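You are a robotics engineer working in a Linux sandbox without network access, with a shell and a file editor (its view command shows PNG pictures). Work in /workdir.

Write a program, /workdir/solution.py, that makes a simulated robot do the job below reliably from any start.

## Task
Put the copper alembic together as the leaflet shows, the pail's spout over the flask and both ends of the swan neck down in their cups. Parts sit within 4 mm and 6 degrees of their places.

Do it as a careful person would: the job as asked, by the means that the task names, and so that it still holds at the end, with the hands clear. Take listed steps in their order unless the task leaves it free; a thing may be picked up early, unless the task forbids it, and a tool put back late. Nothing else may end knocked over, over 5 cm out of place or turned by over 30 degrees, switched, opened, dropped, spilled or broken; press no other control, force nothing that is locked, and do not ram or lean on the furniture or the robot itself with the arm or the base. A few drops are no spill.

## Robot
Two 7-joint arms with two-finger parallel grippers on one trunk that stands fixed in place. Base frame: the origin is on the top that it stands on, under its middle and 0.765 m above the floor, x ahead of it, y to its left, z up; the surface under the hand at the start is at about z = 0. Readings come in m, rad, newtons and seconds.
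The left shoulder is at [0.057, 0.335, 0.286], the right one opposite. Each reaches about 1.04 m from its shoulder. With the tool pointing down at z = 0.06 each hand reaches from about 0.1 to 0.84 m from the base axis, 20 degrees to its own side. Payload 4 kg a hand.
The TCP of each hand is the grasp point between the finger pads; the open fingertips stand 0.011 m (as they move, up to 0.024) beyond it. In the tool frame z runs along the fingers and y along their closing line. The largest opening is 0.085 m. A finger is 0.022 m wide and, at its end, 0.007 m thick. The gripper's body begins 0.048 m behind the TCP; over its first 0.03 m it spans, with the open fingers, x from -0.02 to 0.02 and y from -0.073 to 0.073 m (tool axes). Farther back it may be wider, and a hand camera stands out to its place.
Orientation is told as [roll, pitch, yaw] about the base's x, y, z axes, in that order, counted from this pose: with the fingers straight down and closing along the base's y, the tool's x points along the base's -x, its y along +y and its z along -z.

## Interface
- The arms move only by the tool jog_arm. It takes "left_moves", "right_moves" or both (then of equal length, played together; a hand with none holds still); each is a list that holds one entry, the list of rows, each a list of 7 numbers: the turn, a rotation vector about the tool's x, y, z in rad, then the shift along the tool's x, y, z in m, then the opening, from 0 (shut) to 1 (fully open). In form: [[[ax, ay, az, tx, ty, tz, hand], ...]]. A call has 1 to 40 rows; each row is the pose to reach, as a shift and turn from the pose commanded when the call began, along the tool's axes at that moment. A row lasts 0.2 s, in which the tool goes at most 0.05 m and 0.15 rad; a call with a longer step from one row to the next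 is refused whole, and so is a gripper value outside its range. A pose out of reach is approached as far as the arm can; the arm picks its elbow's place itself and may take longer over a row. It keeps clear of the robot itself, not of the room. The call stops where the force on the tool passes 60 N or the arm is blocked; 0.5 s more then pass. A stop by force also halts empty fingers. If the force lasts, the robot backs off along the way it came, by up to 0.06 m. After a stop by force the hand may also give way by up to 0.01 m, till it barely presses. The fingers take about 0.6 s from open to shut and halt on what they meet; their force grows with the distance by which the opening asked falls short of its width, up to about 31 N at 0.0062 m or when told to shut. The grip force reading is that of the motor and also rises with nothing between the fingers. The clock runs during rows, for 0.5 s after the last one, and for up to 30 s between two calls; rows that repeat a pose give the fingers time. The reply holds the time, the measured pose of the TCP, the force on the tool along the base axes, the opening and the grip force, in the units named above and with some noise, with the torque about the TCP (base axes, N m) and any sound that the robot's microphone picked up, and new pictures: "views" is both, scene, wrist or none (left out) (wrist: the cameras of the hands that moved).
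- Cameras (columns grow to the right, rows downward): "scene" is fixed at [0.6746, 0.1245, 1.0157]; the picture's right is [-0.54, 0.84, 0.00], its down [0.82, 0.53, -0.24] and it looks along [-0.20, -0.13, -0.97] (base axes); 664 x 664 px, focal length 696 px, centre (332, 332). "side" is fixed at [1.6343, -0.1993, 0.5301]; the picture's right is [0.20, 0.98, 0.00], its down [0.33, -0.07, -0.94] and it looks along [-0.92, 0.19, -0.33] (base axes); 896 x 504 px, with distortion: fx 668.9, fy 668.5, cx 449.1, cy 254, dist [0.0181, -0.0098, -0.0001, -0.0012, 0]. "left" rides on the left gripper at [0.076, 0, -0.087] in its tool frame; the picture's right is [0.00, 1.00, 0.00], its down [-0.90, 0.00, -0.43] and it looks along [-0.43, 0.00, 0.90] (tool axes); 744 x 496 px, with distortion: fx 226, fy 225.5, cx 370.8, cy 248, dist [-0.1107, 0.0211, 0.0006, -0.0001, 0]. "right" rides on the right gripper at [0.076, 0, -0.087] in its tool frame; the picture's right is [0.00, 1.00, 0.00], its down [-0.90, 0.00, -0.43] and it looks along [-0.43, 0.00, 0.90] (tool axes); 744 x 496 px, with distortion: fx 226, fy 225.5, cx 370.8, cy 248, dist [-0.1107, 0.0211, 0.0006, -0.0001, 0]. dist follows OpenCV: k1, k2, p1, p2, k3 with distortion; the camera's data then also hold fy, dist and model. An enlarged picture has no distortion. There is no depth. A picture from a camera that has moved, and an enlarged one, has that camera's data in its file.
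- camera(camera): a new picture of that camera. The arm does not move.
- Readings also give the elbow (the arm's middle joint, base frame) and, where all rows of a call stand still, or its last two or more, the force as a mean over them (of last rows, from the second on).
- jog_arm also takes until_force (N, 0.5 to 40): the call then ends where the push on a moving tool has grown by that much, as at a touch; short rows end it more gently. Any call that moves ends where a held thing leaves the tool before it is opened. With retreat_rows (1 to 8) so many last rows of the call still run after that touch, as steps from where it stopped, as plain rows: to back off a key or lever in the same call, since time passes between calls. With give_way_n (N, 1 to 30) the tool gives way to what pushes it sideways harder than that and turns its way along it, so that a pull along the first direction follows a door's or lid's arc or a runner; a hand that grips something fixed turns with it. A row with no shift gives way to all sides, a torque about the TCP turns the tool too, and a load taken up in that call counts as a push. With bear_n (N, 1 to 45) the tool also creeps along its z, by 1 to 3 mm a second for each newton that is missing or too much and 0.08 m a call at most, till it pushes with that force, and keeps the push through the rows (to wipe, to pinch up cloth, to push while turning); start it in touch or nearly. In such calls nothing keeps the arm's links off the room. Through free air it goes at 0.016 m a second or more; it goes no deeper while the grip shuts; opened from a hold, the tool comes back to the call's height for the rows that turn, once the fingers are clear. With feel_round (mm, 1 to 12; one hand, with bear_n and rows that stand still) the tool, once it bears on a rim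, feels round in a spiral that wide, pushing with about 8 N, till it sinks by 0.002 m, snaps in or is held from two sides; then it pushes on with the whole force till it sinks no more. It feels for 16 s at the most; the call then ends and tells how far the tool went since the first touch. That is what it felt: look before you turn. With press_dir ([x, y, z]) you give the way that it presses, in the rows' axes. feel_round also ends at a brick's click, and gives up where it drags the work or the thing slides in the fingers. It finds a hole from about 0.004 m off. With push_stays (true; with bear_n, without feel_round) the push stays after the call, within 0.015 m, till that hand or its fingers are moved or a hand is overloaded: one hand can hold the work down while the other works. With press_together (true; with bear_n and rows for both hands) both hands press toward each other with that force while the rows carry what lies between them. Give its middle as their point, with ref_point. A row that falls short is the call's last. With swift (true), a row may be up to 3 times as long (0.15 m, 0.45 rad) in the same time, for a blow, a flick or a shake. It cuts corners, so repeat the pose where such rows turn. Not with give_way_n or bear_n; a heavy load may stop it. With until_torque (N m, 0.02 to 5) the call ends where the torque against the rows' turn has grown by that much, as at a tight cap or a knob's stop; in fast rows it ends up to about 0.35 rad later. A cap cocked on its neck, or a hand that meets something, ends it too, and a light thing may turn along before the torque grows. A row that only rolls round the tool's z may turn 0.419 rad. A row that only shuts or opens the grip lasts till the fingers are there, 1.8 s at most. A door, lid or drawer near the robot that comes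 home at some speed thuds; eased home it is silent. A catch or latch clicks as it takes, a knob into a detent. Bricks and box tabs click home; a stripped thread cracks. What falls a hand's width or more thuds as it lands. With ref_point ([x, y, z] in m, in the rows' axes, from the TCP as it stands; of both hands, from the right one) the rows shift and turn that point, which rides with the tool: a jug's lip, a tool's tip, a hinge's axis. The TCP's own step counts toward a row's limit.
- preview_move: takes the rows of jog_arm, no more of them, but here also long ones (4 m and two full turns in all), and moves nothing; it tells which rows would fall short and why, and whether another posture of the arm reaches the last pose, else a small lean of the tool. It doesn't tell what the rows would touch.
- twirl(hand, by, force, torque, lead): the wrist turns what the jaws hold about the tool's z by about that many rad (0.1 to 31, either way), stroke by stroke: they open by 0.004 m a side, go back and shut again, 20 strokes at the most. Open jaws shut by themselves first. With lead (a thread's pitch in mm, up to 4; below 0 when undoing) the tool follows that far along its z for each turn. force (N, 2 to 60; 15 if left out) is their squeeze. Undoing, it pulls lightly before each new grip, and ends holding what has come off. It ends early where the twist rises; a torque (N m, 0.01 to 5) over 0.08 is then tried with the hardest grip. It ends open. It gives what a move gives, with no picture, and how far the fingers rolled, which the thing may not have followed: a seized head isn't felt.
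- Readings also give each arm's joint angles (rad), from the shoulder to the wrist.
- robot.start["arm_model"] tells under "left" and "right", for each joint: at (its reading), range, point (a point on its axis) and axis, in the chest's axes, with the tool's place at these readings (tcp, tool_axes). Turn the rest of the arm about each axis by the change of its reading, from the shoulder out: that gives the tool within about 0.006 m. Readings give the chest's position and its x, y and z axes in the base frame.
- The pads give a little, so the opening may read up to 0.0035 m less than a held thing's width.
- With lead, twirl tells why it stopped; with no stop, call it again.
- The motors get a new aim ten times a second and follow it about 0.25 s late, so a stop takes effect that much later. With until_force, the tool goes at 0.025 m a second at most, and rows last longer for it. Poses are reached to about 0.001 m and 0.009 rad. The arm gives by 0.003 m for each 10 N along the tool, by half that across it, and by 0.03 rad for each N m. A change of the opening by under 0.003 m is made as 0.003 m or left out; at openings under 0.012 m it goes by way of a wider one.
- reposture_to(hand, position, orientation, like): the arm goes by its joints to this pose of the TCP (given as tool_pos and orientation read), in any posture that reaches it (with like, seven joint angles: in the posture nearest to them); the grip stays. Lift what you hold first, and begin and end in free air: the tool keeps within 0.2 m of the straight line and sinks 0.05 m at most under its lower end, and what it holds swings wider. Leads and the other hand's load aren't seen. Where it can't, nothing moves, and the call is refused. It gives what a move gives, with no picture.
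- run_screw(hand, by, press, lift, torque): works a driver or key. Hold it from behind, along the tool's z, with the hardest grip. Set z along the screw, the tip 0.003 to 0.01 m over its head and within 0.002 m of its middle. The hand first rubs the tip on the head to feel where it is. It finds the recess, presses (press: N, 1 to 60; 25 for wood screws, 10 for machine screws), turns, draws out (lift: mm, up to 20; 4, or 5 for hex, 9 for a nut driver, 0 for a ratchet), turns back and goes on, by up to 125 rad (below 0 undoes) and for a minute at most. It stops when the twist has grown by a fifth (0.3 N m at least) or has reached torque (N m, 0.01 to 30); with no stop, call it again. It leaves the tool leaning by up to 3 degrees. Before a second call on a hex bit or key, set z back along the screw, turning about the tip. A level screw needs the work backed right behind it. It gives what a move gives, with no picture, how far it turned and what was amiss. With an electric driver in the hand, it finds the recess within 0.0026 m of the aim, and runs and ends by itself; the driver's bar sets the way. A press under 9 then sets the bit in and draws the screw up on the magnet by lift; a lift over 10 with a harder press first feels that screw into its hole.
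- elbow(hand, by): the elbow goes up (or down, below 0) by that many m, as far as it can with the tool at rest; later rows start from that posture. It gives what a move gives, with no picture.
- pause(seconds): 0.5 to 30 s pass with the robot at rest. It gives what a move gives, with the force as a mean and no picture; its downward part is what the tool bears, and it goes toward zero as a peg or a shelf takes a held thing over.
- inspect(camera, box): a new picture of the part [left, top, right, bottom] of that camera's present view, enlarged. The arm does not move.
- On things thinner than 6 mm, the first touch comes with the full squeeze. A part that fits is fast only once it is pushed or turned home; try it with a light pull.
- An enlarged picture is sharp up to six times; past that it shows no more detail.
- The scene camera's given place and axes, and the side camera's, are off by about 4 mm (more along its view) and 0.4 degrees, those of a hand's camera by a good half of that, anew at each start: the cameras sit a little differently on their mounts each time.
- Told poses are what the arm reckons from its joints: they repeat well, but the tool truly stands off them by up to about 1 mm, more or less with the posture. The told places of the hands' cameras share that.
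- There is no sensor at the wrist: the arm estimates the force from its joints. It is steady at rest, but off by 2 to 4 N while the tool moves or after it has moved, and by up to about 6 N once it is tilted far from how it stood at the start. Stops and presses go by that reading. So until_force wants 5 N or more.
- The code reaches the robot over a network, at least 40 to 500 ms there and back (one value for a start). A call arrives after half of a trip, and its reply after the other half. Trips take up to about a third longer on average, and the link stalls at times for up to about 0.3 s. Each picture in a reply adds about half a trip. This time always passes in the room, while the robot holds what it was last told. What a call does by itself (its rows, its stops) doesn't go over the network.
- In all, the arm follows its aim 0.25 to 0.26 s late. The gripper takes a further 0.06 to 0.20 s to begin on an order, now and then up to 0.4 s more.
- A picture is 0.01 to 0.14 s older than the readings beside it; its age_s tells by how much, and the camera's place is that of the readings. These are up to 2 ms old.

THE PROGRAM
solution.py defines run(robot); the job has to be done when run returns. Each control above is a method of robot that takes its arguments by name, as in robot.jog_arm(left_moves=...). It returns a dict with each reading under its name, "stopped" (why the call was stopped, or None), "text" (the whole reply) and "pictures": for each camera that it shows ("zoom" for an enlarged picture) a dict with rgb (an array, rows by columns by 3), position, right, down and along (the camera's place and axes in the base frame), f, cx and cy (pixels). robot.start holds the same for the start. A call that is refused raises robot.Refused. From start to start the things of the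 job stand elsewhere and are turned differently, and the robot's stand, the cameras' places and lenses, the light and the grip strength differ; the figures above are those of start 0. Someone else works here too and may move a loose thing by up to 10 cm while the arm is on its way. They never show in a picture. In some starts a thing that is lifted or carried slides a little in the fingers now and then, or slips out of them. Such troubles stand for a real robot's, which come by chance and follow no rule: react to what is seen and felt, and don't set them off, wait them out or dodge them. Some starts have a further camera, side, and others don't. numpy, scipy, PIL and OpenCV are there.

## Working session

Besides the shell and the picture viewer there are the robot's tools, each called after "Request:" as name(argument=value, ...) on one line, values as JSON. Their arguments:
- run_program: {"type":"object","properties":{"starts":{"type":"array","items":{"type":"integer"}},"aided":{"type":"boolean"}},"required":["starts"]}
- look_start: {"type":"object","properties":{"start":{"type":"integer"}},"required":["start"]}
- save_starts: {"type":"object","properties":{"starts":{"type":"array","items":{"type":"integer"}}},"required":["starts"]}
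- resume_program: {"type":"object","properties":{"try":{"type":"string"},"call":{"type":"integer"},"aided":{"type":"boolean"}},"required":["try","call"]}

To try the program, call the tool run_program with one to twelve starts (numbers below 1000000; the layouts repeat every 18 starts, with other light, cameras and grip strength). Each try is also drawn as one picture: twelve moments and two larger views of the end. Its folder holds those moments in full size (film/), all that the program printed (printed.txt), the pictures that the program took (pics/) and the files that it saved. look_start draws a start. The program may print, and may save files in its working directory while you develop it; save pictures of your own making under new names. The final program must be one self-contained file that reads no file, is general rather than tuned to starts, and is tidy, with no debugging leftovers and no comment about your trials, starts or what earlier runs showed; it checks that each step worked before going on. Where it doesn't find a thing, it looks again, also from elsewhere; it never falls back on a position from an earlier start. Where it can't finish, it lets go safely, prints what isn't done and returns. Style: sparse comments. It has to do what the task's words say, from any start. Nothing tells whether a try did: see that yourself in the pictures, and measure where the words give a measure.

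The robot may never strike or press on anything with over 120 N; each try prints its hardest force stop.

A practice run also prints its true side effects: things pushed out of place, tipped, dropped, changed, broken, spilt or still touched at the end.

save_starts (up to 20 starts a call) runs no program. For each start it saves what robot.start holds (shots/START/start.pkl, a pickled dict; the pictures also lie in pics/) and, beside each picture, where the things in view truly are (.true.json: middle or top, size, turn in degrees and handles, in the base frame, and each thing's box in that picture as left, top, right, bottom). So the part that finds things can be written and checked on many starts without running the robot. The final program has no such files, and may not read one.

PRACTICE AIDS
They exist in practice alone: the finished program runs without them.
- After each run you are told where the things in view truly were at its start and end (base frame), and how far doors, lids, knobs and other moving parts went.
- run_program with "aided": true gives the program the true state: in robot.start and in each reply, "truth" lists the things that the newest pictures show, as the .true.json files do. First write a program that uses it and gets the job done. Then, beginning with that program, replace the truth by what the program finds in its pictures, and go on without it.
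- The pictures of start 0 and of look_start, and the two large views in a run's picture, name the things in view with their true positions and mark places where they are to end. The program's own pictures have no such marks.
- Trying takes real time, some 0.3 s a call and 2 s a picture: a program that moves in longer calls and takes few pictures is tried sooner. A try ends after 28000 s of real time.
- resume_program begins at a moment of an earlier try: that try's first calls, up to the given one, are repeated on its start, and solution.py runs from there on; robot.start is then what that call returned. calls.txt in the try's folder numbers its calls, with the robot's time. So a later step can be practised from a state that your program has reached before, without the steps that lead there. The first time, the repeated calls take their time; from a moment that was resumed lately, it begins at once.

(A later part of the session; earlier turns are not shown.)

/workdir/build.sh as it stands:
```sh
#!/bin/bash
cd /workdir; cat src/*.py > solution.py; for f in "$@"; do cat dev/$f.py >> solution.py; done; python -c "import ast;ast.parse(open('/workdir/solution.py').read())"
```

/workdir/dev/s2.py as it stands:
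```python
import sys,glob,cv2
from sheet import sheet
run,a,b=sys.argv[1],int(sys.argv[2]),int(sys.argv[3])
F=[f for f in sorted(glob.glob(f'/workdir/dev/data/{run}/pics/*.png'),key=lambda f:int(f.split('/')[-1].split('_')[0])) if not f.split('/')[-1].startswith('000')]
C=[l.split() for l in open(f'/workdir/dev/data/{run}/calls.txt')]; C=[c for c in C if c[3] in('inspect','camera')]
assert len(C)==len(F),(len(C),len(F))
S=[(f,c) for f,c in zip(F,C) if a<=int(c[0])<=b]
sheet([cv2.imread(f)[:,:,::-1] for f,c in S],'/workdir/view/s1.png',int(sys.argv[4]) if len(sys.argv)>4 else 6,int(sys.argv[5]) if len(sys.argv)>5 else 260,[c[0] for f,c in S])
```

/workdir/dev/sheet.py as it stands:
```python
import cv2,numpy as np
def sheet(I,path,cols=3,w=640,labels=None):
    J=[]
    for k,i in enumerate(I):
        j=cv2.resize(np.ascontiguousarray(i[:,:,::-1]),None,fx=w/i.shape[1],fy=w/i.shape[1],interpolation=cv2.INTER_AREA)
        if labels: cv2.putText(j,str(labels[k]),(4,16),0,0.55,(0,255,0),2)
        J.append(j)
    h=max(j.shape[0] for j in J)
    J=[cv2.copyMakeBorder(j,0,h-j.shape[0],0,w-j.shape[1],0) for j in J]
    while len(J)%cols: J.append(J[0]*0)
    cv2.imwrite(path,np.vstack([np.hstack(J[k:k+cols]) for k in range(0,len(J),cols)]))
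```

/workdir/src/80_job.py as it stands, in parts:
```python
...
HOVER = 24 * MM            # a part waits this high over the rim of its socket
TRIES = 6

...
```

View /workdir/view/s1.png

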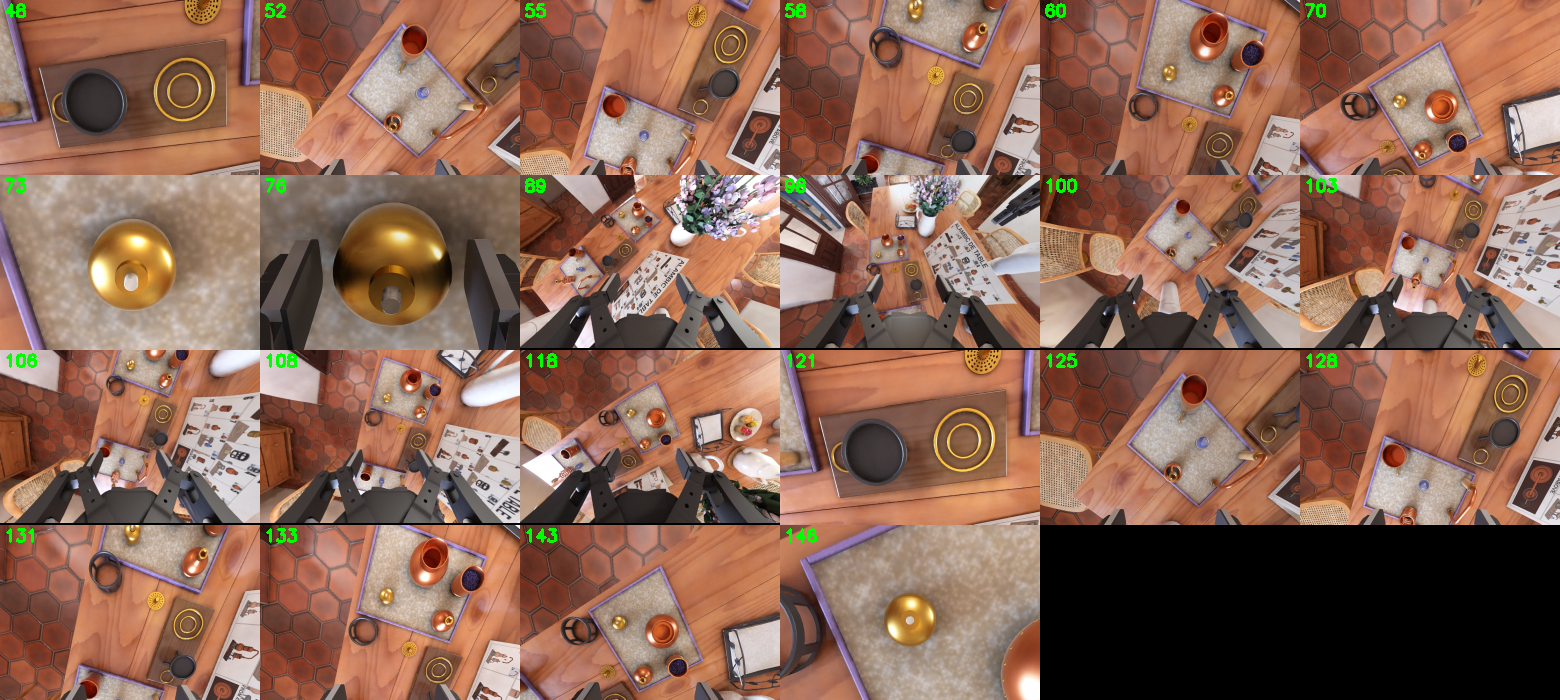

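Request:
resume_program(try="039_start128", call=433, aided=true)

```text
start 128: the program ran to its end; ended at 3081 s after 649 calls; force stops 0; side effects: none; picture: runs/040_start128/film.png
truly, at the start (base frame, m): alembic stand middle [0.44, -0.042, 0.049], turned 135.0 degrees; spirit burner middle [0.749, -0.055, 0.028], turned -175.0 degrees; onion helmet middle [0.623, -0.156, 0.042], turned 133.0 degrees; iron brazier ring middle [0.707, 0.053, 0.029], turned -149.0 degrees; lavender column middle [0.682, -0.244, 0.038], turned 133.0 degrees; copper boiler middle [0.765, -0.174, 0.052], turned 133.0 degrees; swan neck middle [0.276, 0.139, 0.075], turned 134.0 degrees; brass sieve middle [0.591, -0.039, 0.015], turned 126.0 degrees; cooling coil middle [0.283, 0.308, 0.061], turned -32.0 degrees; cooling pail middle [0.454, 0.257, 0.046], turned 147.0 degrees; blue glass flask middle [0.358, 0.218, 0.036], turned 154.0 degrees; alembic leaflet middle [0.271, -0.212, 0.133], turned 139.0 degrees; flower bunch middle [0.57, -0.456, 0.254], turned 45.0 degrees; alembic part tray middle [0.345, 0.247, 0.043], turned 134.0 degrees; flower jug middle [0.598, -0.458, 0.101], turned -5.0 degrees
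truly, at the end (base frame, m): alembic stand middle [0.44, -0.042, 0.049], turned 135.0 degrees; spirit burner middle [0.488, -0.09, 0.038], turned -177.0 degrees; onion helmet middle [0.489, -0.089, 0.229], turned 137.0 degrees; iron brazier ring middle [0.487, -0.09, 0.047], turned -165.0 degrees; lavender column middle [0.489, -0.09, 0.175], turned 178.0 degrees; copper boiler middle [0.488, -0.09, 0.111], turned 148.0 degrees; swan neck middle [0.45, -0.051, 0.251], turned 135.0 degrees; brass sieve middle [0.488, -0.09, 0.148], turned 124.0 degrees; cooling coil middle [0.409, -0.011, 0.147], turned 136.0 degrees; cooling pail middle [0.398, 0.0, 0.13], turned 135.0 degrees; blue glass flask middle [0.367, 0.031, 0.046], turned 151.0 degrees; alembic leaflet middle [0.271, -0.212, 0.133], turned 139.0 degrees; flower bunch middle [0.57, -0.456, 0.254], turned 45.0 degrees; alembic part tray middle [0.345, 0.247, 0.043], turned 134.0 degrees
Setback: the left arm did not arrive (stopped in row 6 (left hand): the held thing left the tool; the commanded pose is now the measured one).
Setback: the left arm did not arrive (stopped in row 6 (left hand): the held thing left the tool; the commanded pose is now the measured one).
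Setback: the left arm did not arrive (stopped in row 18 (left hand): the held thing left the tool; the commanded pose is now the measured one).
Setback: the left arm did not arrive (stopped in row 5 (left hand): the held thing left the tool; the commanded pose is now the measured one).
The alembic is put together.
```

```bash
cd /workdir && ./build.sh; cp -al runs/040_start128 dev/data/; grep -v -E "straighten|sits (pail|flask|helmet)|examine pail" runs/040_start128/log.txt | cut -c1-260 | head -120
```

```text
[0 1065s]    !! start stopped in row 18 (left hand): the held thing left the tool; the commanded pose is now the measured one [] at [0.2699, -0.3003, 0.3796] rows 0
[1 1065s]    MOVED swan neck [0.269, 0.131, 0.076] 147.0 -> [0.293, 0.099, 0.014] 149.0 97
[1 1065s]    MOVED cooling coil [0.249, 0.206, 0.034] -71.0 -> [0.241, 0.23, 0.034] -71.0 90
[1 1065s] ARM left [333.3 223.7 196.2] 13.097394278391214 0.0 [ 0.6  0.7 -0.9]
[1 1065s] ARM right [ 269.9 -300.3  379.6] -34.124945359692425 0.0848 [ 2.1  1.2 -0.6]
[1 1065s] time: 1065.2
left_tool_pos: [0.3333, 0.2237, 0.1962]
left_orientation: [-0.002, -0.173, -2.913]
left_wrist_force: [0.6, 0.7, -0.9]
left_ft_torque: [-0.01, 0.09, 0.3]
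left_gripper_width: 0.0
left_gripper_force: 18.6
left_joint angles: [0.326, 0.22, 0.056, 2.021, -0.106, 1.056, -0.44]
left_elbow: [0.1
[1 1065s] {'burner': ([0.488, -0.09, 0.038], 0), 'brazier': ([0.487, -0.09, 0.047], 0), 'boiler': ([0.488, -0.09, 0.111], 0), 'sieve': ([0.488, -0.09, 0.148], 0), 'column': ([0.489, -0.09, 0.175], 0), 'helmet': ([0.489, -0.089, 0.229], 0), 'flask': ([0.367, 0.
[2 1068s]    MOVED cooling coil [0.241, 0.23, 0.034] -71.0 -> [0.239, 0.233, 0.034] -71.0 90
[3 1068s] calib left e1.71 s1.00 [-2.3 -0.8  1.9] [-0.6 -1.   1.5]
[5 1070s] calib right e1.78 s1.00 [ 1.7 -4.7 -3.3] [-0.3  0.4 -0. ]
[34 1132s] SEARCH 1.0 coil 67 MISS E39|neck 70 MISS E49 cpu 21
[53 1205s] STUDY coil e0.00 at [330.  78.  14.] lean 102 guess off 42 | truth err [  91. -155.  -20.] tilt 90 cpu 33
[53 1205s] STUDY neck e1.08 at [294. 100.  15.] lean 97 guess off 0 | truth err [1. 1. 1.] tilt 97 cpu 58
[74 1280s] STUDY coil e0.84 at [239. 233.  32.] lean 90 guess off 15 | truth err [-0. -0. -2.] tilt 90 cpu 36
[95 1355s] STUDY coil e0.79 at [239. 234.  31.] lean 90 guess off 1 | truth err [-0.  1. -3.] tilt 90 cpu 38
[95 1355s] SHIFT coil left [195. 208.  45.] w20 head 10->58 tilt 12->-75 FALLEN cpu 1.1 [331. 324.   8.] lean 0
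[103 1406s]   see take coil : coil e0.84 s0.99 shift [-0.7  1.7  0. ] vs truth [48.9 19.5 30.9] yaw 0
[105 1411s]   guarded True err [-0.1  0.3 -0.3] F [ 1.   0.2 -0.6] lag [ 0.  -0.1 -0.1]
[106 1411s]   see take coil : coil e0.92 s1.00 shift [0.3 1.  0. ] vs truth [49.2 20.5 30.9] yaw 1
[108 1415s]    !! jog_arm stopped in row 6 (left hand): the held thing left the tool; the commanded pose is now the measured one [] at [0.2036, 0.2173, 0.0756] rows 10
[108 1415s]    jog short left [41. 20.] joints [1.1, 0.61, 0.03, 2.25, 0.3, 0.87, -1.62] goal [229. 240.  99.] rows 10
[108 1415s] TROUBLE in set_down : the left arm did not arrive (stopped in row 6 (left hand): the held thing left the tool; the commanded pose is now the measured one)
[142 1482s] SEARCH 1.0 coil 52 MISS E35|neck 67 MISS E45 cpu 21
[152 1536s]    REFUSED reposture_to it found no way there; nothing moved
[166 1568s] STUDY coil e0.42 at [328.  91.  31.] lean 109 guess off 35 | truth err [  45. -102.   -2.] tilt 90 cpu 34
[166 1568s] STUDY neck e1.09 at [294. 100.  15.] lean 97 guess off 0 | truth err [1. 1. 1.] tilt 97 cpu 60
[184 1642s] STUDY coil e0.78 at [283. 193.  33.] lean 90 guess off 18 | truth err [-0. -0. -0.] tilt 90 cpu 36
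[203 1713s] STUDY coil e0.76 at [283. 193.  33.] lean 91 guess off 0 | truth err [-0. -0.  0.] tilt 90 cpu 35
[203 1713s] SHIFT coil left [294. 197.  44.] w51 head -147->-101 tilt -14->76 FALLEN cpu 1.0 [571. 164.   0.] lean 0
[206 1750s]   see take coil : coil e0.90 s0.98 shift [-0.5 -0.7 -0. ] vs truth [41.1 31.  35.7] yaw 3
[208 1755s]   guarded True err [ 0.1 -0.1 -0.1] F [ 0.9  0.3 -0.6] lag [-0.  -0.3 -0.1]
[209 1755s]   see take coil : coil e0.99 s0.96 shift [0.8 0.1 0. ] vs truth [41.9 31.1 35.7] yaw 3
[217 1770s]   hand e0.97 s1.00 shift [-0.  -0.1  0.5] turn [-0.  -0.1 -0. ] w 50.8 
[219 1774s]   guarded True err [-0.1 -0.5  3.5] F [-2.   1.7  6.5] lag [-0.3 -0.1 -0.4]
[240 1818s] STUDY coil e0.82 at [571. 163.  53.] lean 0 guess off 1 | truth err [ 1. -0.  0.] tilt 0 cpu 36
[244 1856s]   see examine coil : coil e1.28 s1.00 shift [ 0.3  0.  -0. ] vs truth [ 0.9 -0.   0.9] yaw -5
[246 1858s]   see examine coil : coil e1.19 s1.00 shift [ 0.1 -0.   0. ] vs truth [ 1.1 -0.1  0.9] yaw -0
[246 1858s] PLAN coil left [571. 163. 114.] w20 head 60->-116 tilt 0->-0 cost cpu 0.2
[250 1866s]   see take coil : coil e1.18 s1.00 shift [-0.2  0.6 -0. ] vs truth [0.8 0.5 0.9] yaw -0
[252 1872s]   guarded True err [-0.   0.5 -0.4] F [-0.2  0.4  1.4] lag [-0.6  0.3  0.1]
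[253 1872s]   see take coil : coil e1.11 s0.99 shift [-0.1  0.  -0. ] vs truth [0.7 0.6 0.9] yaw -0
[255 1876s]    !! jog_arm stopped in row 6 (left hand): the held thing left the tool; the commanded pose is now the measured one [] at [0.5679, 0.1608, 0.138] rows 17
[255 1876s]    jog short left [75.7 52.4] joints [0.32, 0.69, 0.0, 1.43, 0.0, 1.03, -1.3] goal [528. 124. 191.] rows 17
[255 1876s] TROUBLE in put : the left arm did not arrive (stopped in row 6 (left hand): the held thing left the tool; the commanded pose is now the measured one)
[285 1926s] SEARCH 1.0 coil 110|neck 71 MISS E384 cpu 19
[296 1984s] STUDY neck e0.96 at [294. 101.  13.] lean 92 guess off 2 | truth err [ 1.  2. -1.] tilt 97 cpu 60
[312 2051s] STUDY coil e0.91 at [569. 153.  53.] lean 1 guess off 1 | truth err [ 0. -0. -0.] tilt 0 cpu 35
[316 2088s]   see examine coil : coil e1.18 s1.00 shift [ 0.1 -0.1  0. ] vs truth [ 1.  -0.6  0.3] yaw -5
[318 2090s]   see examine coil : coil e1.11 s1.00 shift [-0.3 -0.1  0. ] vs truth [ 0.7 -0.7  0.3] yaw -2
[318 2090s] PLAN coil left [569. 153. 114.] w20 head 60->-119 tilt -0->0 cost cpu 0.3
[322 2099s]   see take coil : coil e1.12 s1.00 shift [-0.1  0.9 -0. ] vs truth [0.6 0.2 0.3] yaw -1
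[324 2104s]   guarded True err [-0.5 -0.  -0.2] F [0.3 0.2 1.1] lag [ 0.3 -0.4 -0. ]
[325 2104s]   see take coil : coil e1.16 s1.00 shift [-0.2 -0.4 -0. ] vs truth [ 0.4 -0.2  0.3] yaw -1
[327 2110s]    !! jog_arm stopped in row 18 (left hand): the held thing left the tool; the commanded pose is now the measured one [] at [0.5253, 0.1161, 0.194] rows 18
[327 2110s]    jog short left [0.3 0.2] joints [0.28, 0.59, -0.24, 1.44, 0.14, 1.12, -0.56] goal [525. 116. 194.] rows 18
[327 2110s] TROUBLE in put : the left arm did not arrive (stopped in row 18 (left hand): the held thing left the tool; the commanded pose is now the measured one)
[367 2187s] SEARCH 1.0 coil 59 MISS E17|neck 64 MISS E49 cpu 19
[383 2255s] STUDY coil e0.00 at [362.  52.  35.] lean 83 guess off 83 | truth err [-171. -156.    9.] tilt 90 cpu 33
[383 2255s] STUDY neck e0.98 at [293. 101.  16.] lean 99 guess off 1 | truth err [0. 2. 2.] tilt 97 cpu 56
[401 2323s] SEARCH 0.85 coil 54 MISS E16 cpu 5
[416 2368s] STUDY coil e0.78 at [533. 208.  25.] lean 91 guess off 16 | truth err [ 0.  0. -1.] tilt 90 cpu 36
[430 2430s] STUDY coil e0.77 at [533. 208.  26.] lean 91 guess off 0 | truth err [ 0. -0.  0.] tilt 90 cpu 38
[430 2430s] SHIFT coil left [533. 203.  34.] w51 head -94->-64 tilt 50->-41 FALLEN cpu 2.3 [531. 164.   0.] lean 0
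[432 2464s]   see take coil : coil e0.73 s1.00 shift [-0.4 -0.3  0. ] vs truth [ -3.9 -52.8  26.8] yaw -1
[434 2470s]   guarded True err [-0.1 -0.5 -0.5] F [-0.1  2.4  0.7] lag [ 0.2 -0.2  0.3]
[435 2470s]   see take coil : coil e0.74 s0.92 shift [-0.4  0.7 -0. ] vs truth [ -4.3 -52.1  26.8] yaw -1
[439 2479s]    !! jog_arm stopped in row 5 (left hand): the held thing left the tool; the commanded pose is now the measured one [] at [0.5349, 0.1716, 0.0751] rows 7
[439 2479s]    jog short left [5.  5.9] joints [0.68, 0.8, 0.46, 1.53, -0.21, 0.97, 1.09] goal [533. 170.  71.] rows 7
[439 2479s] TROUBLE in set_down : the left arm did not arrive (stopped in row 5 (left hand): the held thing left the tool; the commanded pose is now the measured one)
[479 2556s] SEARCH 1.0 coil 67 MISS E30|neck 70 MISS E48 cpu 19
[496 2627s] STUDY coil e0.36 at [292. 103.  31.] lean 101 guess off 5 | truth err [-231. -114.    6.] tilt 90 cpu 34
[496 2627s] STUDY neck e1.09 at [293. 100.  15.] lean 98 guess off 1 | truth err [0. 1. 1.] tilt 97 cpu 58
[511 2694s] STUDY coil e0.82 at [523. 217.  25.] lean 90 guess off 22 | truth err [ 0.  0. -0.] tilt 90 cpu 38
[525 2757s] STUDY coil e0.78 at [523. 217.  26.] lean 90 guess off 0 | truth err [0. 0. 1.] tilt 90 cpu 38
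[525 2757s] SHIFT coil left [524. 211.  34.] w51 head 101->-124 tilt -45->45 FALLEN cpu 2.2 [531. 164.   0.] lean 0
[531 2803s]   see take coil : coil e1.08 s1.00 shift [-0.7  1.7 -0. ] vs truth [  9.8 -49.7  30.6] yaw -0
[533 2808s]   guarded True err [ 0.3  0.  -0. ] F [0.1 1.9 1.3] lag [-0.3 -0.4 -0.2]
[534 2808s]   see take coil : coil e0.91 s1.00 shift [ 1.4  1.6 -0. ] vs truth [ 11.1 -48.1  30.6] yaw -0
[549 2836s]   hand e1.09 s1.00 shift [-1.3  0.1  1.8] turn [ 0.3 -0.3  0.3] w 50.0 SLID
[551 2840s]    !! jog_arm stopped in row 4 (left hand): the force on the tool changed by as much as was asked; the commanded pose now lies on the row's line, as far along as the tool got [] at [0.536, 0.1716, 0.0478] rows 4
[551 2840s]   guarded False err [ 0.2 -0.1  4. ] F [-0.5  1.6  3.4] lag [-0.3 -0.1  0.1]
[573 2885s] STUDY coil e0.88 at [531. 163.  53.] lean 0 guess off 1 | truth err [-0. -0.  0.] tilt 0 cpu 36
[577 2923s]   see examine coil : coil e1.30 s1.00 shift [ 0.3 -0.1  0. ] vs truth [ 0.3 -0.4  0.7] yaw 0
[579 2925s]   see examine coil : coil e1.05 s1.00 shift [ 0.2  0.3 -0. ] vs truth [ 0.5 -0.2  0.7] yaw -1
[579 2925s] PLAN coil left [531. 163. 114.] w20 head -75->16 tilt 0->0 cost cpu 0.2
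[581 2930s]   see take coil : coil e1.13 s1.00 shift [-0.4 -0.5 -0. ] vs truth [ 0.1 -0.7  0.7] yaw -1
[583 2936s]   guarded True err [-0.4  0.1 -0.6] F [1.1 0.7 3.2] lag [-0.6  0.2  0. ]
[584 2936s]   see take coil : coil e1.10 s1.00 shift [-0.  -0.3 -0. ] vs truth [ 0.  -1.   0.7] yaw -0
[588 2945s]   hand e1.11 s0.97 shift [-0.3  0.1  0.5] turn [-0.1 -0.4  0. ] w 19.6 
[588 2945s]   see put coil : pail e1.68 s1.00 shift [-0.   0.3 -0. ] vs truth [-0.1  0.2 -0. ] yaw -0
[591 2950s]   hand e1.31 s0.97 shift [-0.3 -0.   0.3] turn [-0.   0.1 -0. ] w 19.6 
[593 2958s]   guarded True err [ 0.  -0.1  0.6] F [0.6 0.  1.6] lag [ 0.   0.  -0.6]
[597 2963s]   sits coil True e1.05 s0.67 off [ 0.4 -0.3 -1.7] lean 0.2 vs truth [ 0.7 -0.4 -0.7] yaw -1 [0.094, 0.199]
[599 2967s]   see examine coil : coil e1.17 s1.00 shift [ 0.5 -0.1 -0. ] vs truth [ 0.7 -0.2  1. ] yaw -7
[601 2969s]   see examine coil : coil e1.17 s0.99 shift [-0.7 -0.1  0. ] vs truth [-0.  -0.3  1. ] yaw 2
[614 2998s] STUDY neck e1.10 at [294. 100.  15.] lean 97 guess off 1 | truth err [1. 1. 1.] tilt 97 cpu 60
[614 2998s] PLAN neck left [249. 132.  42.] w10 head -121->-130 tilt -25->72 FALLEN cpu 1.1
[616 3034s]   see take neck : neck e0.92 s0.98 shift [ 0.6 -0.6 -0. ] vs truth [33.2 52.9 27.7] yaw -1
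[618 3039s]   guarded True err [-0.2 -0.3 -0.3] F [2.4 0.6 1.1] lag [-0.1 -0.1 -0.1]
[619 3039s]   see take neck : neck e1.07 s0.96 shift [-0.7  0.9 -0. ] vs truth [32.5 53.8 27.7] yaw 0
[627 3054s]   hand e1.01 s0.94 shift [ 1.3 -0.2  0.7] turn [-0.3  0.2  0.5] w 10.4 
[627 3054s]   see put neck : coil e1.34 s0.87 shift [ 1.2  0.5 -0. ] vs truth [1.1 0.2 1. ] yaw 2
[627 3054s]   see put neck : helmet e0.85 s1.00 shift [ 0.8 -1.7 -0. ] vs truth [ 0.4 -1.9 -0. ] yaw -2
[630 3058s]   hand e1.10 s0.94 shift [-0.1 -0.1 -0.4] turn [-0.1  0.   0.3] w 10.4 
[632 3062s]   guarded True err [0.1 0.1 0.4] F [0.5 3.4 1.9] lag [ 0.4 -0.1 -0.1]
[633 3062s]   hand e1.17 s0.86 shift [ 0.   0.  -0.5] turn [ 0.1 -0.3  0.1] w 10.4 
[637 3068s]   sits neck True e1.13 s0.86 off [-0.   0.4 -1.6] lean 0.3 vs truth [-0.3  0.5 -0.6] yaw 0 [0.189, 0.314]
```

```bash
cd /workdir && sed -i 's/^TRIES = 6/TRIES = 8/' src/80_job.py && ./build.sh && grep inspect runs/039_start126/calls.txt | awk '$1>215{printf "%s@%d ", $1,$2}'; cd dev; python s2.py 039_start126 222 300 6 260
```

```text
218@496 222@506 225@512 231@520 235@529 237@533 243@544 245@549 247@554 249@557 251@560 253@563 263@585 268@627 271@633 279@652 283@687 285@691 288@696 291@705 294@709 300@720 302@722 304@727 307@733 310@740 313@746 316@753 319@758 325@772 327@775 330@779 332@782 334@786 337@791 340@800 341@800 344@804 347@809 351@816 
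```

View /workdir/view/s1.png

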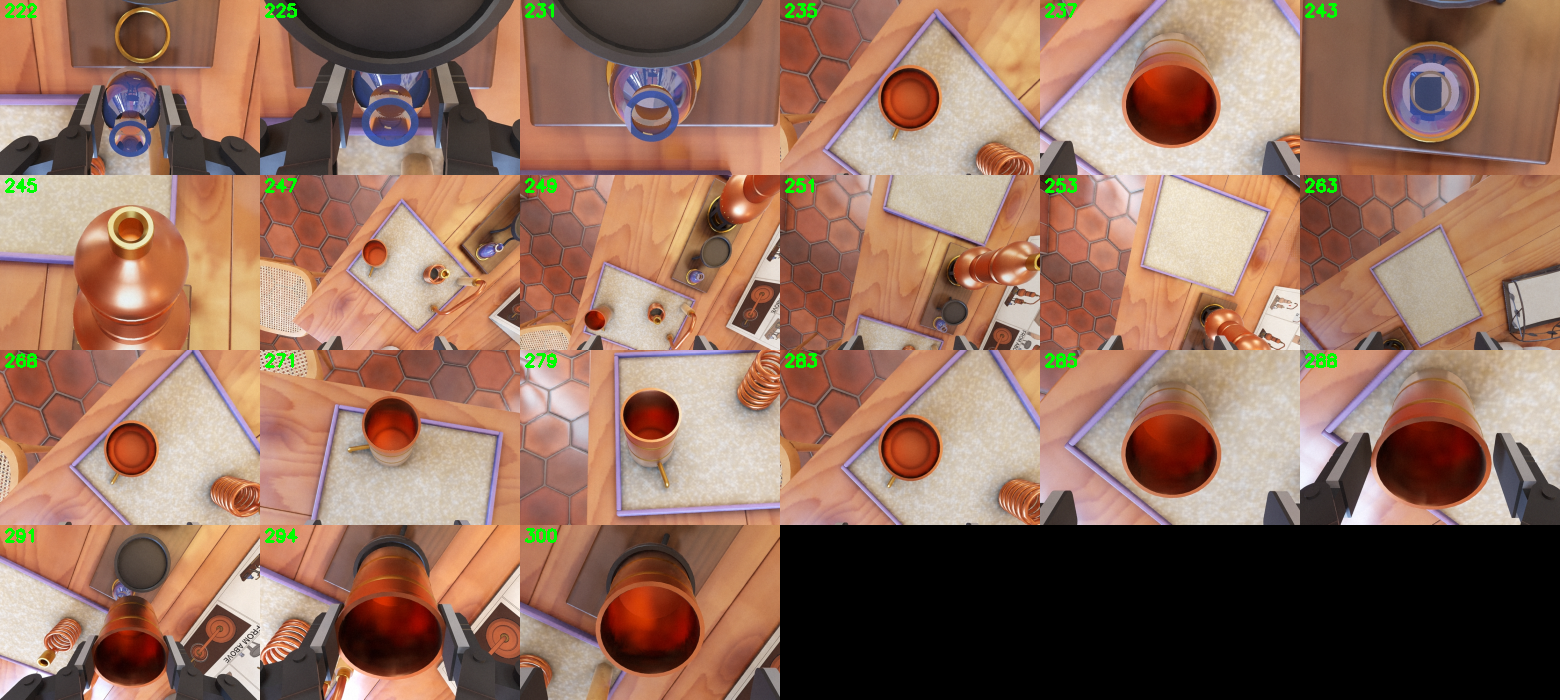

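Request:
run_program(starts=[132,133,134,135,137,138,139,140,141,142])

```text
start 132: the program ran to its end; ended at 799 s after 372 calls; force stops 0; side effects: none; picture: runs/041_start132/film.png
truly, at the start (base frame, m): alembic stand middle [0.475, -0.075, 0.049], turned 135.0 degrees; spirit burner middle [0.699, 0.023, 0.02], turned 150.0 degrees; onion helmet middle [0.655, -0.193, 0.042], turned 136.0 degrees; iron brazier ring middle [0.795, -0.064, 0.037], turned 136.0 degrees; lavender column middle [0.644, -0.052, 0.03], turned -54.0 degrees; copper boiler middle [0.798, -0.204, 0.052], turned 136.0 degrees; swan neck middle [0.31, 0.105, 0.075], turned 134.0 degrees; brass sieve middle [0.843, -0.126, 0.023], turned -133.0 degrees; cooling coil middle [0.394, 0.107, 0.061], turned 42.0 degrees; cooling pail middle [0.425, 0.286, 0.046], turned 76.0 degrees; blue glass flask middle [0.487, 0.22, 0.036], turned -60.0 degrees; alembic part tray middle [0.379, 0.213, 0.043], turned 134.0 degrees; alembic leaflet middle [0.282, -0.253, 0.133], turned 146.0 degrees; flower bunch middle [0.606, -0.491, 0.254], turned 45.0 degrees
truly, at the end (base frame, m): alembic stand middle [0.475, -0.075, 0.049], turned 135.0 degrees; spirit burner middle [0.524, -0.123, 0.038], turned 150.0 degrees; onion helmet middle [0.525, -0.122, 0.229], turned 135.0 degrees; iron brazier ring middle [0.523, -0.123, 0.047], turned 136.0 degrees; lavender column middle [0.524, -0.123, 0.175], turned -51.0 degrees; copper boiler middle [0.523, -0.123, 0.111], turned 136.0 degrees; swan neck middle [0.485, -0.083, 0.251], turned 135.0 degrees; brass sieve middle [0.524, -0.123, 0.148], turned -86.0 degrees; cooling coil middle [0.445, -0.044, 0.147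], turned 138.0 degrees; cooling pail middle [0.433, -0.033, 0.13], turned 135.0 degrees; blue glass flask middle [0.403, -0.004, 0.046], turned -60.0 degrees; alembic leaflet middle [0.282, -0.253, 0.133], turned 146.0 degrees; flower bunch middle [0.606, -0.491, 0.254], turned 45.0 degrees; alembic part tray middle [0.379, 0.213, 0.043], turned 134.0 degrees
Setback: the left arm did not arrive (stopped in row 9 (left hand): the held thing left the tool; the commanded pose is now the measured one).
The alembic is put together.

start 133: the program ran to its end; ended at 639 s after 307 calls; force stops 0; side effects: none; picture: runs/041_start133/film.png
truly, at the start (base frame, m): alembic stand middle [0.471, -0.008, 0.049], turned 135.0 degrees; spirit burner middle [0.716, -0.064, 0.028], turned -44.0 degrees; onion helmet middle [0.654, -0.121, 0.042], turned 135.0 degrees; iron brazier ring middle [0.796, 0.006, 0.037], turned 135.0 degrees; lavender column middle [0.699, -0.185, 0.038], turned 48.0 degrees; copper boiler middle [0.797, -0.134, 0.052], turned 135.0 degrees; swan neck middle [0.31, 0.176, 0.075], turned 134.0 degrees; brass sieve middle [0.669, 0.056, 0.015], turned 93.0 degrees; cooling coil middle [0.398, 0.199, 0.061], turned 134.0 degrees; cooling pail middle [0.429, 0.323, 0.046], turned -128.0 degrees; blue glass flask middle [0.274, 0.296, 0.036], turned -77.0 degrees; alembic leaflet middle [0.302, -0.173, 0.133], turned 141.0 degrees; flower bunch middle [0.606, -0.421, 0.254], turned 45.0 degrees; alembic part tray middle [0.379, 0.284, 0.043], turned 134.0 degrees; flower jug middle [0.633, -0.423, 0.101], turned -5.0 degrees
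truly, at the end (base frame, m): alembic stand middle [0.471, -0.008, 0.049], turned 135.0 degrees; spirit burner middle [0.519, -0.055, 0.038], turned -44.0 degrees; onion helmet middle [0.52, -0.056, 0.229], turned 136.0 degrees; iron brazier ring middle [0.52, -0.056, 0.047], turned 135.0 degrees; lavender column middle [0.52, -0.055, 0.175], turned 93.0 degrees; copper boiler middle [0.52, -0.056, 0.111], turned 150.0 degrees; swan neck middle [0.481, -0.017, 0.251], turned 135.0 degrees; brass sieve middle [0.521, -0.056, 0.148], turned 93.0 degrees; cooling coil middle [0.441, 0.023, 0.147], turned 134.0 degrees; cooling pail middle [0.429, 0.034, 0.13], turned 135.0 degrees; blue glass flask middle [0.398, 0.064, 0.046], turned -31.0 degrees; alembic leaflet middle [0.302, -0.173, 0.133], turned 141.0 degrees; flower bunch middle [0.606, -0.421, 0.254], turned 45.0 degrees; alembic part tray middle [0.379, 0.284, 0.043], turned 134.0 degrees
The alembic is put together.

start 134: the program ran to its end; ended at 701 s after 354 calls; force stops 0; side effects: none; picture: runs/041_start134/film.png
truly, at the start (base frame, m): alembic stand middle [0.503, -0.052, 0.049], turned 131.0 degrees; spirit burner middle [0.649, -0.023, 0.02], turned 142.0 degrees; onion helmet middle [0.687, -0.161, 0.042], turned 134.0 degrees; iron brazier ring middle [0.831, -0.036, 0.037], turned 134.0 degrees; lavender column middle [0.748, -0.248, 0.038], turned 134.0 degrees; copper boiler middle [0.83, -0.176, 0.052], turned 134.0 degrees; swan neck middle [0.336, 0.139, 0.075], turned 134.0 degrees; brass sieve middle [0.748, -0.078, 0.023], turned 55.0 degrees; cooling coil middle [0.466, 0.216, 0.061], turned 137.0 degrees; cooling pail middle [0.405, 0.359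, 0.046], turned 178.0 degrees; blue glass flask middle [0.317, 0.256, 0.036], turned -29.0 degrees; alembic leaflet middle [0.306, -0.209, 0.133], turned 125.0 degrees; alembic part tray middle [0.405, 0.248, 0.043], turned 134.0 degrees; flower bunch middle [0.641, -0.456, 0.254], turned 45.0 degrees; flower jug middle [0.668, -0.458, 0.101], turned -5.0 degrees
truly, at the end (base frame, m): alembic stand middle [0.503, -0.052, 0.049], turned 131.0 degrees; spirit burner middle [0.548, -0.103, 0.038], turned 137.0 degrees; onion helmet middle [0.548, -0.104, 0.229], turned 129.0 degrees; iron brazier ring middle [0.547, -0.103, 0.047], turned 131.0 degrees; lavender column middle [0.548, -0.104, 0.175], turned -140.0 degrees; copper boiler middle [0.547, -0.103, 0.111], turned 144.0 degrees; swan neck middle [0.511, -0.062, 0.251], turned 131.0 degrees; brass sieve middle [0.549, -0.103, 0.148], turned 47.0 degrees; cooling coil middle [0.474, -0.019, 0.147], turned 130.0 degrees; cooling pail middle [0.463, -0.007, 0.13], turned 131.0 degrees; blue glass flask middle [0.437, 0.026, 0.046], turned 27.0 degrees; alembic leaflet middle [0.306, -0.209, 0.133], turned 125.0 degrees; alembic part tray middle [0.405, 0.248, 0.043], turned 134.0 degrees; flower bunch middle [0.641, -0.456, 0.254], turned 45.0 degrees
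truly, parts that move: giftbox right back ear turns from 90 (shut) to 0 (open) degrees: 0 at the start, 0 to 0 on the way, 0 at the end
Setback: the sieve is not where it was.
The alembic is put together.

start 135: the program ran to its end; ended at 554 s after 288 calls; force stops 0; side effects: none; picture: runs/041_start135/film.png
truly, at the start (base frame, m): alembic stand middle [0.44, -0.04, 0.049], turned 135.0 degrees; spirit burner middle [0.597, 0.011, 0.02], turned 145.0 degrees; onion helmet middle [0.608, -0.163, 0.042], turned 134.0 degrees; iron brazier ring middle [0.752, -0.039, 0.037], turned 134.0 degrees; lavender column middle [0.685, 0.046, 0.03], turned 78.0 degrees; copper boiler middle [0.729, -0.21, 0.052], turned 122.0 degrees; swan neck middle [0.274, 0.141, 0.075], turned 134.0 degrees; brass sieve middle [0.68, -0.094, 0.023], turned 134.0 degrees; cooling coil middle [0.363, 0.164, 0.061], turned 134.0 degrees; cooling pail middle [0.476, 0.288, 0.046], turned 8.0 degrees; blue glass flask middle [0.309, 0.281, 0.036], turned 11.0 degrees; flower bunch middle [0.57, -0.456, 0.254], turned 45.0 degrees; flower jug middle [0.598, -0.458, 0.101], turned -5.0 degrees; alembic part tray middle [0.344, 0.249, 0.043], turned 134.0 degrees; teapot lid middle [0.675, -0.796, 0.146], turned 45.0 degrees; teapot middle [0.68, -0.791, 0.074], turned 41.0 degrees
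truly, at the end (base frame, m): alembic stand middle [0.44, -0.04, 0.049], turned 135.0 degrees; spirit burner middle [0.488, -0.088, 0.038], turned 145.0 degrees; onion helmet middle [0.49, -0.088, 0.229], turned 134.0 degrees; iron brazier ring middle [0.488, -0.087, 0.047], turned 135.0 degrees; lavender column middle [0.489, -0.088, 0.175], turned 78.0 degrees; copper boiler middle [0.489, -0.088, 0.111], turned 167.0 degrees; swan neck middle [0.45, -0.049, 0.251], turned 136.0 degrees; brass sieve middle [0.488, -0.088, 0.148], turned 134.0 degrees; cooling coil middle [0.41, -0.009, 0.147], turned 132.0 degrees; cooling pail middle [0.398, 0.003, 0.13], turned 135.0 degrees; blue glass flask middle [0.368, 0.032, 0.046], turned 85.0 degrees; alembic leaflet middle [0.264, -0.227, 0.133], turned 123.0 degrees; flower bunch middle [0.57, -0.456, 0.254], turned 45.0 degrees; alembic part tray middle [0.344, 0.249, 0.043], turned 134.0 degrees
The alembic is put together.

start 137: the program ran to its end; ended at 2282 s after 870 calls; force stops 0; side effects: none; picture: runs/041_start137/film.png
truly, at the start (base frame, m): alembic stand middle [0.472, 0.052, 0.049], turned 135.0 degrees; spirit burner middle [0.703, 0.141, 0.02], turned -158.0 degrees; onion helmet middle [0.652, -0.051, 0.042], turned 134.0 degrees; iron brazier ring middle [0.868, 0.015, 0.037], turned 153.0 degrees; lavender column middle [0.713, -0.138, 0.038], turned 134.0 degrees; copper boiler middle [0.795, -0.065, 0.052], turned 134.0 degrees; swan neck middle [0.31, 0.247, 0.075], turned 134.0 degrees; brass sieve middle [0.638, 0.069, 0.015], turned 102.0 degrees; cooling coil middle [0.369, 0.274, 0.061], turned 87.0 degrees; cooling pail middle [0.428, 0.394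, 0.046], turned 75.0 degrees; blue glass flask middle [0.27, 0.382, 0.036], turned -98.0 degrees; flower bunch middle [0.606, -0.35, 0.254], turned 45.0 degrees; alembic part tray middle [0.379, 0.355, 0.043], turned 134.0 degrees; teapot lid middle [0.711, -0.69, 0.146], turned 45.0 degrees; flower jug middle [0.633, -0.352, 0.101], turned -5.0 degrees; teapot middle [0.715, -0.685, 0.074], turned 41.0 degrees
truly, at the end (base frame, m): alembic stand middle [0.472, 0.052, 0.049], turned 135.0 degrees; spirit burner middle [0.428, 0.021, 0.033], turned -29.0 degrees; onion helmet middle [0.652, -0.051, 0.042], turned 134.0 degrees; iron brazier ring middle [0.868, 0.015, 0.037], turned 153.0 degrees; lavender column middle [0.713, -0.138, 0.038], turned 134.0 degrees; copper boiler middle [0.795, -0.065, 0.052], turned 134.0 degrees; swan neck middle [0.31, 0.247, 0.075], turned 134.0 degrees; brass sieve middle [0.638, 0.069, 0.015], turned 102.0 degrees; cooling coil middle [0.369, 0.274, 0.061], turned 87.0 degrees; cooling pail middle [0.428, 0.394, 0.046], turned 75.0 degrees; blue glass flask middle [0.27, 0.382, 0.036], turned -98.0 degrees; flower bunch middle [0.606, -0.35, 0.254], turned 45.0 degrees; alembic leaflet middle [0.323, -0.094, 0.133], turned 141.0 degrees; alembic part tray middle [0.379, 0.355, 0.043], turned 134.0 degrees
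Setback: the left arm did not arrive (stopped in row 4 (left hand): the held thing left the tool; the commanded pose is now the measured one).
Setback: there is no room to handle the burner.
Setback: there is no room to handle the burner.
Setback: there is no room to handle the burner.
Setback: there is no room to handle the burner.
Setback: there is no room to handle the burner.
Setback: there is no room to handle the burner.
Setback: there is no room to handle the burner.
Not in place: burner, brazier, boiler, sieve, column, helmet, flask, pail, coil, neck.

start 138: the program ran to its end; ended at 704 s after 341 calls; force stops 0; side effects: none; picture: runs/041_start138/film.png
truly, at the start (base frame, m): alembic stand middle [0.473, 0.058, 0.049], turned 133.0 degrees; spirit burner middle [0.84, 0.02, 0.028], turned -102.0 degrees; onion helmet middle [0.648, -0.061, 0.042], turned 134.0 degrees; iron brazier ring middle [0.674, 0.14, 0.029], turned -69.0 degrees; lavender column middle [0.708, -0.149, 0.038], turned 134.0 degrees; copper boiler middle [0.79, -0.076, 0.052], turned 134.0 degrees; swan neck middle [0.31, 0.247, 0.075], turned 134.0 degrees; brass sieve middle [0.753, 0.06, 0.023], turned -2.0 degrees; cooling coil middle [0.457, 0.333, 0.061], turned -50.0 degrees; cooling pail middle [0.406, 0.475, 0.046], turned 138.0 degrees; blue glass flask middle [0.342, 0.305, 0.036], turned 96.0 degrees; alembic leaflet middle [0.291, -0.113, 0.133], turned 125.0 degrees; alembic part tray middle [0.379, 0.355, 0.043], turned 134.0 degrees; flower bunch middle [0.606, -0.35, 0.254], turned 45.0 degrees; flower jug middle [0.633, -0.352, 0.101], turned -5.0 degrees; alembic part tray middle [0.765, -0.046, 0.007], turned 134.0 degrees
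truly, at the end (base frame, m): alembic stand middle [0.473, 0.058, 0.049], turned 133.0 degrees; spirit burner middle [0.519, 0.008, 0.038], turned -29.0 degrees; onion helmet middle [0.52, 0.008, 0.229], turned 147.0 degrees; iron brazier ring middle [0.519, 0.008, 0.047], turned -46.0 degrees; lavender column middle [0.519, 0.008, 0.175], turned 177.0 degrees; copper boiler middle [0.519, 0.008, 0.111], turned 162.0 degrees; swan neck middle [0.482, 0.048, 0.251], turned 133.0 degrees; brass sieve middle [0.519, 0.009, 0.148], turned -19.0 degrees; cooling coil middle [0.444, 0.09, 0.147], turned 134.0 degrees; cooling pail middle [0.432, 0.102, 0.13], turned 134.0 degrees; blue glass flask middle [0.403, 0.133, 0.046], turned 34.0 degrees; flower bunch middle [0.606, -0.35, 0.254], turned 45.0 degrees; alembic leaflet middle [0.291, -0.113, 0.133], turned 125.0 degrees; alembic part tray middle [0.379, 0.355, 0.043], turned 134.0 degrees
The alembic is put together.

start 139: the program ran to its end; ended at 585 s after 309 calls; force stops 0; side effects: none; picture: runs/041_start139/film.png
truly, at the start (base frame, m): alembic stand middle [0.486, 0.072, 0.049], turned 135.0 degrees; spirit burner middle [0.867, -0.009, 0.028], turned 134.0 degrees; onion helmet middle [0.643, -0.057, 0.042], turned 134.0 degrees; iron brazier ring middle [0.787, 0.067, 0.037], turned 134.0 degrees; lavender column middle [0.703, -0.145, 0.038], turned 134.0 degrees; copper boiler middle [0.786, -0.073, 0.052], turned 134.0 degrees; swan neck middle [0.31, 0.247, 0.075], turned 134.0 degrees; brass sieve middle [0.719, 0.175, 0.015], turned -87.0 degrees; cooling coil middle [0.483, 0.339, 0.061], turned 145.0 degrees; cooling pail middle [0.419, 0.427, 0.046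], turned -155.0 degrees; blue glass flask middle [0.325, 0.366, 0.036], turned -166.0 degrees; alembic leaflet middle [0.328, -0.061, 0.133], turned 134.0 degrees; alembic part tray middle [0.379, 0.355, 0.043], turned 134.0 degrees; flower bunch middle [0.606, -0.35, 0.254], turned 45.0 degrees; flower jug middle [0.633, -0.352, 0.101], turned -5.0 degrees
truly, at the end (base frame, m): alembic stand middle [0.486, 0.072, 0.049], turned 135.0 degrees; spirit burner middle [0.534, 0.024, 0.038], turned 74.0 degrees; onion helmet middle [0.536, 0.026, 0.229], turned 149.0 degrees; iron brazier ring middle [0.535, 0.025, 0.047], turned 136.0 degrees; lavender column middle [0.536, 0.026, 0.175], turned 179.0 degrees; copper boiler middle [0.535, 0.026, 0.111], turned -166.0 degrees; swan neck middle [0.495, 0.064, 0.251], turned 136.0 degrees; brass sieve middle [0.535, 0.025, 0.148], turned -101.0 degrees; cooling coil middle [0.454, 0.103, 0.147], turned 133.0 degrees; cooling pail middle [0.443, 0.114, 0.13], turned 135.0 degrees; blue glass flask middle [0.413, 0.144, 0.046], turned -136.0 degrees; flower bunch middle [0.606, -0.35, 0.254], turned 45.0 degrees; alembic leaflet middle [0.328, -0.061, 0.133], turned 134.0 degrees; alembic part tray middle [0.379, 0.355, 0.043], turned 134.0 degrees
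The alembic is put together.

start 140: the program ran to its end; ended at 765 s after 354 calls; force stops 0; side effects: none; picture: runs/041_start140/film.png
truly, at the start (base frame, m): alembic stand middle [0.472, -0.087, 0.049], turned 138.0 degrees; spirit burner middle [0.867, -0.15, 0.028], turned 134.0 degrees; onion helmet middle [0.643, -0.199, 0.042], turned 134.0 degrees; iron brazier ring middle [0.622, -0.043, 0.029], turned -67.0 degrees; lavender column middle [0.703, -0.286, 0.038], turned 134.0 degrees; copper boiler middle [0.786, -0.214, 0.052], turned 134.0 degrees; swan neck middle [0.3, 0.092, 0.075], turned 136.0 degrees; brass sieve middle [0.701, 0.046, 0.015], turned -105.0 degrees; cooling coil middle [0.375, 0.124, 0.061], turned -70.0 degrees; cooling pail middle [0.437, 0.24, 0.046], turned 111.0 degrees; blue glass flask middle [0.294, 0.254, 0.036], turned 17.0 degrees; flower bunch middle [0.606, -0.491, 0.254], turned 45.0 degrees; alembic part tray middle [0.366, 0.203, 0.043], turned 136.0 degrees; alembic leaflet middle [0.305, -0.239, 0.133], turned 128.0 degrees; flower jug middle [0.633, -0.493, 0.101], turned -5.0 degrees; alembic part tray middle [0.76, -0.183, 0.007], turned 134.0 degrees
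truly, at the end (base frame, m): alembic stand middle [0.472, -0.087, 0.049], turned 138.0 degrees; spirit burner middle [0.523, -0.132, 0.038], turned 167.0 degrees; onion helmet middle [0.524, -0.132, 0.229], turned 137.0 degrees; iron brazier ring middle [0.524, -0.133, 0.047], turned -102.0 degrees; lavender column middle [0.524, -0.132, 0.175], turned 122.0 degrees; copper boiler middle [0.524, -0.133, 0.111], turned 137.0 degrees; swan neck middle [0.482, -0.096, 0.251], turned 139.0 degrees; brass sieve middle [0.524, -0.132, 0.148], turned -132.0 degrees; cooling coil middle [0.44, -0.058, 0.147], turned 139.0 degrees; cooling pail middle [0.428, -0.047, 0.13], turned 138.0 degrees; blue glass flask middle [0.397, -0.019, 0.046], turned 95.0 degrees; alembic leaflet middle [0.305, -0.239, 0.133], turned 128.0 degrees; flower bunch middle [0.606, -0.491, 0.254], turned 45.0 degrees; alembic part tray middle [0.366, 0.203, 0.043], turned 136.0 degrees
Setback: the neck is not where it was.
The alembic is put together.

start 141: the program ran to its end; ended at 989 s after 440 calls; force stops 0; side effects: none; picture: runs/041_start141/film.png
truly, at the start (base frame, m): alembic stand middle [0.482, -0.069, 0.049], turned 137.0 degrees; spirit burner middle [0.636, -0.057, 0.02], turned 82.0 degrees; onion helmet middle [0.643, -0.199, 0.042], turned 134.0 degrees; iron brazier ring middle [0.703, 0.018, 0.029], turned -150.0 degrees; lavender column middle [0.703, -0.286, 0.038], turned 134.0 degrees; copper boiler middle [0.786, -0.214, 0.052], turned 134.0 degrees; swan neck middle [0.31, 0.105, 0.075], turned 134.0 degrees; brass sieve middle [0.715, -0.129, 0.023], turned 134.0 degrees; cooling coil middle [0.395, 0.142, 0.061], turned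 -36.0 degrees; cooling pail middle [0.446, 0.278, 0.046], turned 143.0 degrees; blue glass flask middle [0.294, 0.264, 0.036], turned -99.0 degrees; alembic leaflet middle [0.31, -0.254, 0.133], turned 142.0 degrees; alembic part tray middle [0.379, 0.213, 0.043], turned 134.0 degrees; flower bunch middle [0.606, -0.491, 0.254], turned 45.0 degrees; flower jug middle [0.633, -0.493, 0.101], turned -5.0 degrees; alembic part tray middle [0.76, -0.183, 0.007], turned 134.0 degrees
truly, at the end (base frame, m): alembic stand middle [0.482, -0.069, 0.049], turned 137.0 degrees; spirit burner middle [0.531, -0.116, 0.038], turned 84.0 degrees; onion helmet middle [0.532, -0.114, 0.229], turned 136.0 degrees; iron brazier ring middle [0.531, -0.115, 0.047], turned -103.0 degrees; lavender column middle [0.531, -0.115, 0.175], turned 120.0 degrees; copper boiler middle [0.531, -0.115, 0.111], turned 136.0 degrees; swan neck middle [0.49, -0.077, 0.251], turned 138.0 degrees; brass sieve middle [0.53, -0.114, 0.148], turned 136.0 degrees; cooling coil middle [0.449, -0.039, 0.147], turned 137.0 degrees; cooling pail middle [0.438, -0.029, 0.13], turned 137.0 degrees; blue glass flask middle [0.407, 0.0, 0.046], turned -22.0 degrees; alembic leaflet middle [0.31, -0.254, 0.133], turned 142.0 degrees; flower bunch middle [0.606, -0.491, 0.254], turned 45.0 degrees; alembic part tray middle [0.379, 0.213, 0.043], turned 134.0 degrees
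Setback: the left arm did not arrive (stopped in row 12 (left hand): the held thing left the tool; the commanded pose is now the measured one).
The alembic is put together.

start 142: the program ran to its end; ended at 788 s after 364 calls; force stops 0; side effects: none; picture: runs/041_start142/film.png
truly, at the start (base frame, m): alembic stand middle [0.499, -0.049, 0.049], turned 134.0 degrees; spirit burner middle [0.733, 0.055, 0.02], turned -178.0 degrees; onion helmet middle [0.678, -0.163, 0.042], turned 134.0 degrees; iron brazier ring middle [0.88, -0.085, 0.037], turned -124.0 degrees; lavender column middle [0.754, -0.257, 0.038], turned 67.0 degrees; copper boiler middle [0.821, -0.179, 0.052], turned 134.0 degrees; swan neck middle [0.345, 0.141, 0.075], turned 134.0 degrees; brass sieve middle [0.656, -0.007, 0.015], turned -57.0 degrees; cooling coil middle [0.44, 0.185, 0.061], turned -137.0 degrees; cooling pail middle [0.429, 0.345, 0.046], turned -107.0 degrees; blue glass flask middle [0.334, 0.264, 0.036], turned 110.0 degrees; alembic leaflet middle [0.359, -0.21, 0.133], turned 133.0 degrees; alembic part tray middle [0.414, 0.249, 0.043], turned 134.0 degrees; flower bunch middle [0.641, -0.456, 0.254], turned 45.0 degrees; flower jug middle [0.668, -0.458, 0.101], turned -5.0 degrees
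truly, at the end (base frame, m): alembic stand middle [0.499, -0.049, 0.049], turned 134.0 degrees; spirit burner middle [0.547, -0.098, 0.038], turned -179.0 degrees; onion helmet middle [0.546, -0.098, 0.229], turned 108.0 degrees; iron brazier ring middle [0.547, -0.098, 0.047], turned -164.0 degrees; lavender column middle [0.546, -0.098, 0.175], turned 66.0 degrees; copper boiler middle [0.547, -0.098, 0.111], turned 148.0 degrees; swan neck middle [0.508, -0.058, 0.251], turned 134.0 degrees; brass sieve middle [0.547, -0.098, 0.148], turned -28.0 degrees; cooling coil middle [0.469, -0.018, 0.147], turned 139.0 degrees; cooling pail middle [0.457, -0.006, 0.13], turned 134.0 degrees; blue glass flask middle [0.428, 0.025, 0.046], turned 110.0 degrees; alembic leaflet middle [0.359, -0.21, 0.133], turned 133.0 degrees; alembic part tray middle [0.414, 0.249, 0.043], turned 134.0 degrees; flower bunch middle [0.641, -0.456, 0.254], turned 45.0 degrees
Setback: the right arm did not arrive (stopped in row 12 (right hand): the held thing left the tool; the commanded pose is now the measured one).
The alembic is put together.
```

```bash
cd /workdir && for d in runs/041_*; do cp -al $d dev/data/ 2>/dev/null; done; cp -r src dev/src_041; grep inspect runs/041_start137/calls.txt | awk '$1<270{printf "%s@%d ", $1,$2}'; cd dev; python s2.py 041_start137 70 185 6 260
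```

```text
6@14 11@26 47@110 53@122 56@127 59@132 61@135 71@156 81@206 84@211 88@219 125@306 131@318 133@321 135@323 137@326 145@345 150@378 153@384 160@403 163@423 165@426 168@430 170@433 172@435 175@443 178@447 186@463 213@547 215@551 219@557 221@560 223@562 225@565 235@614 237@617 240@622 242@625 251@646 257@663 260@668 263@672 265@676 
```

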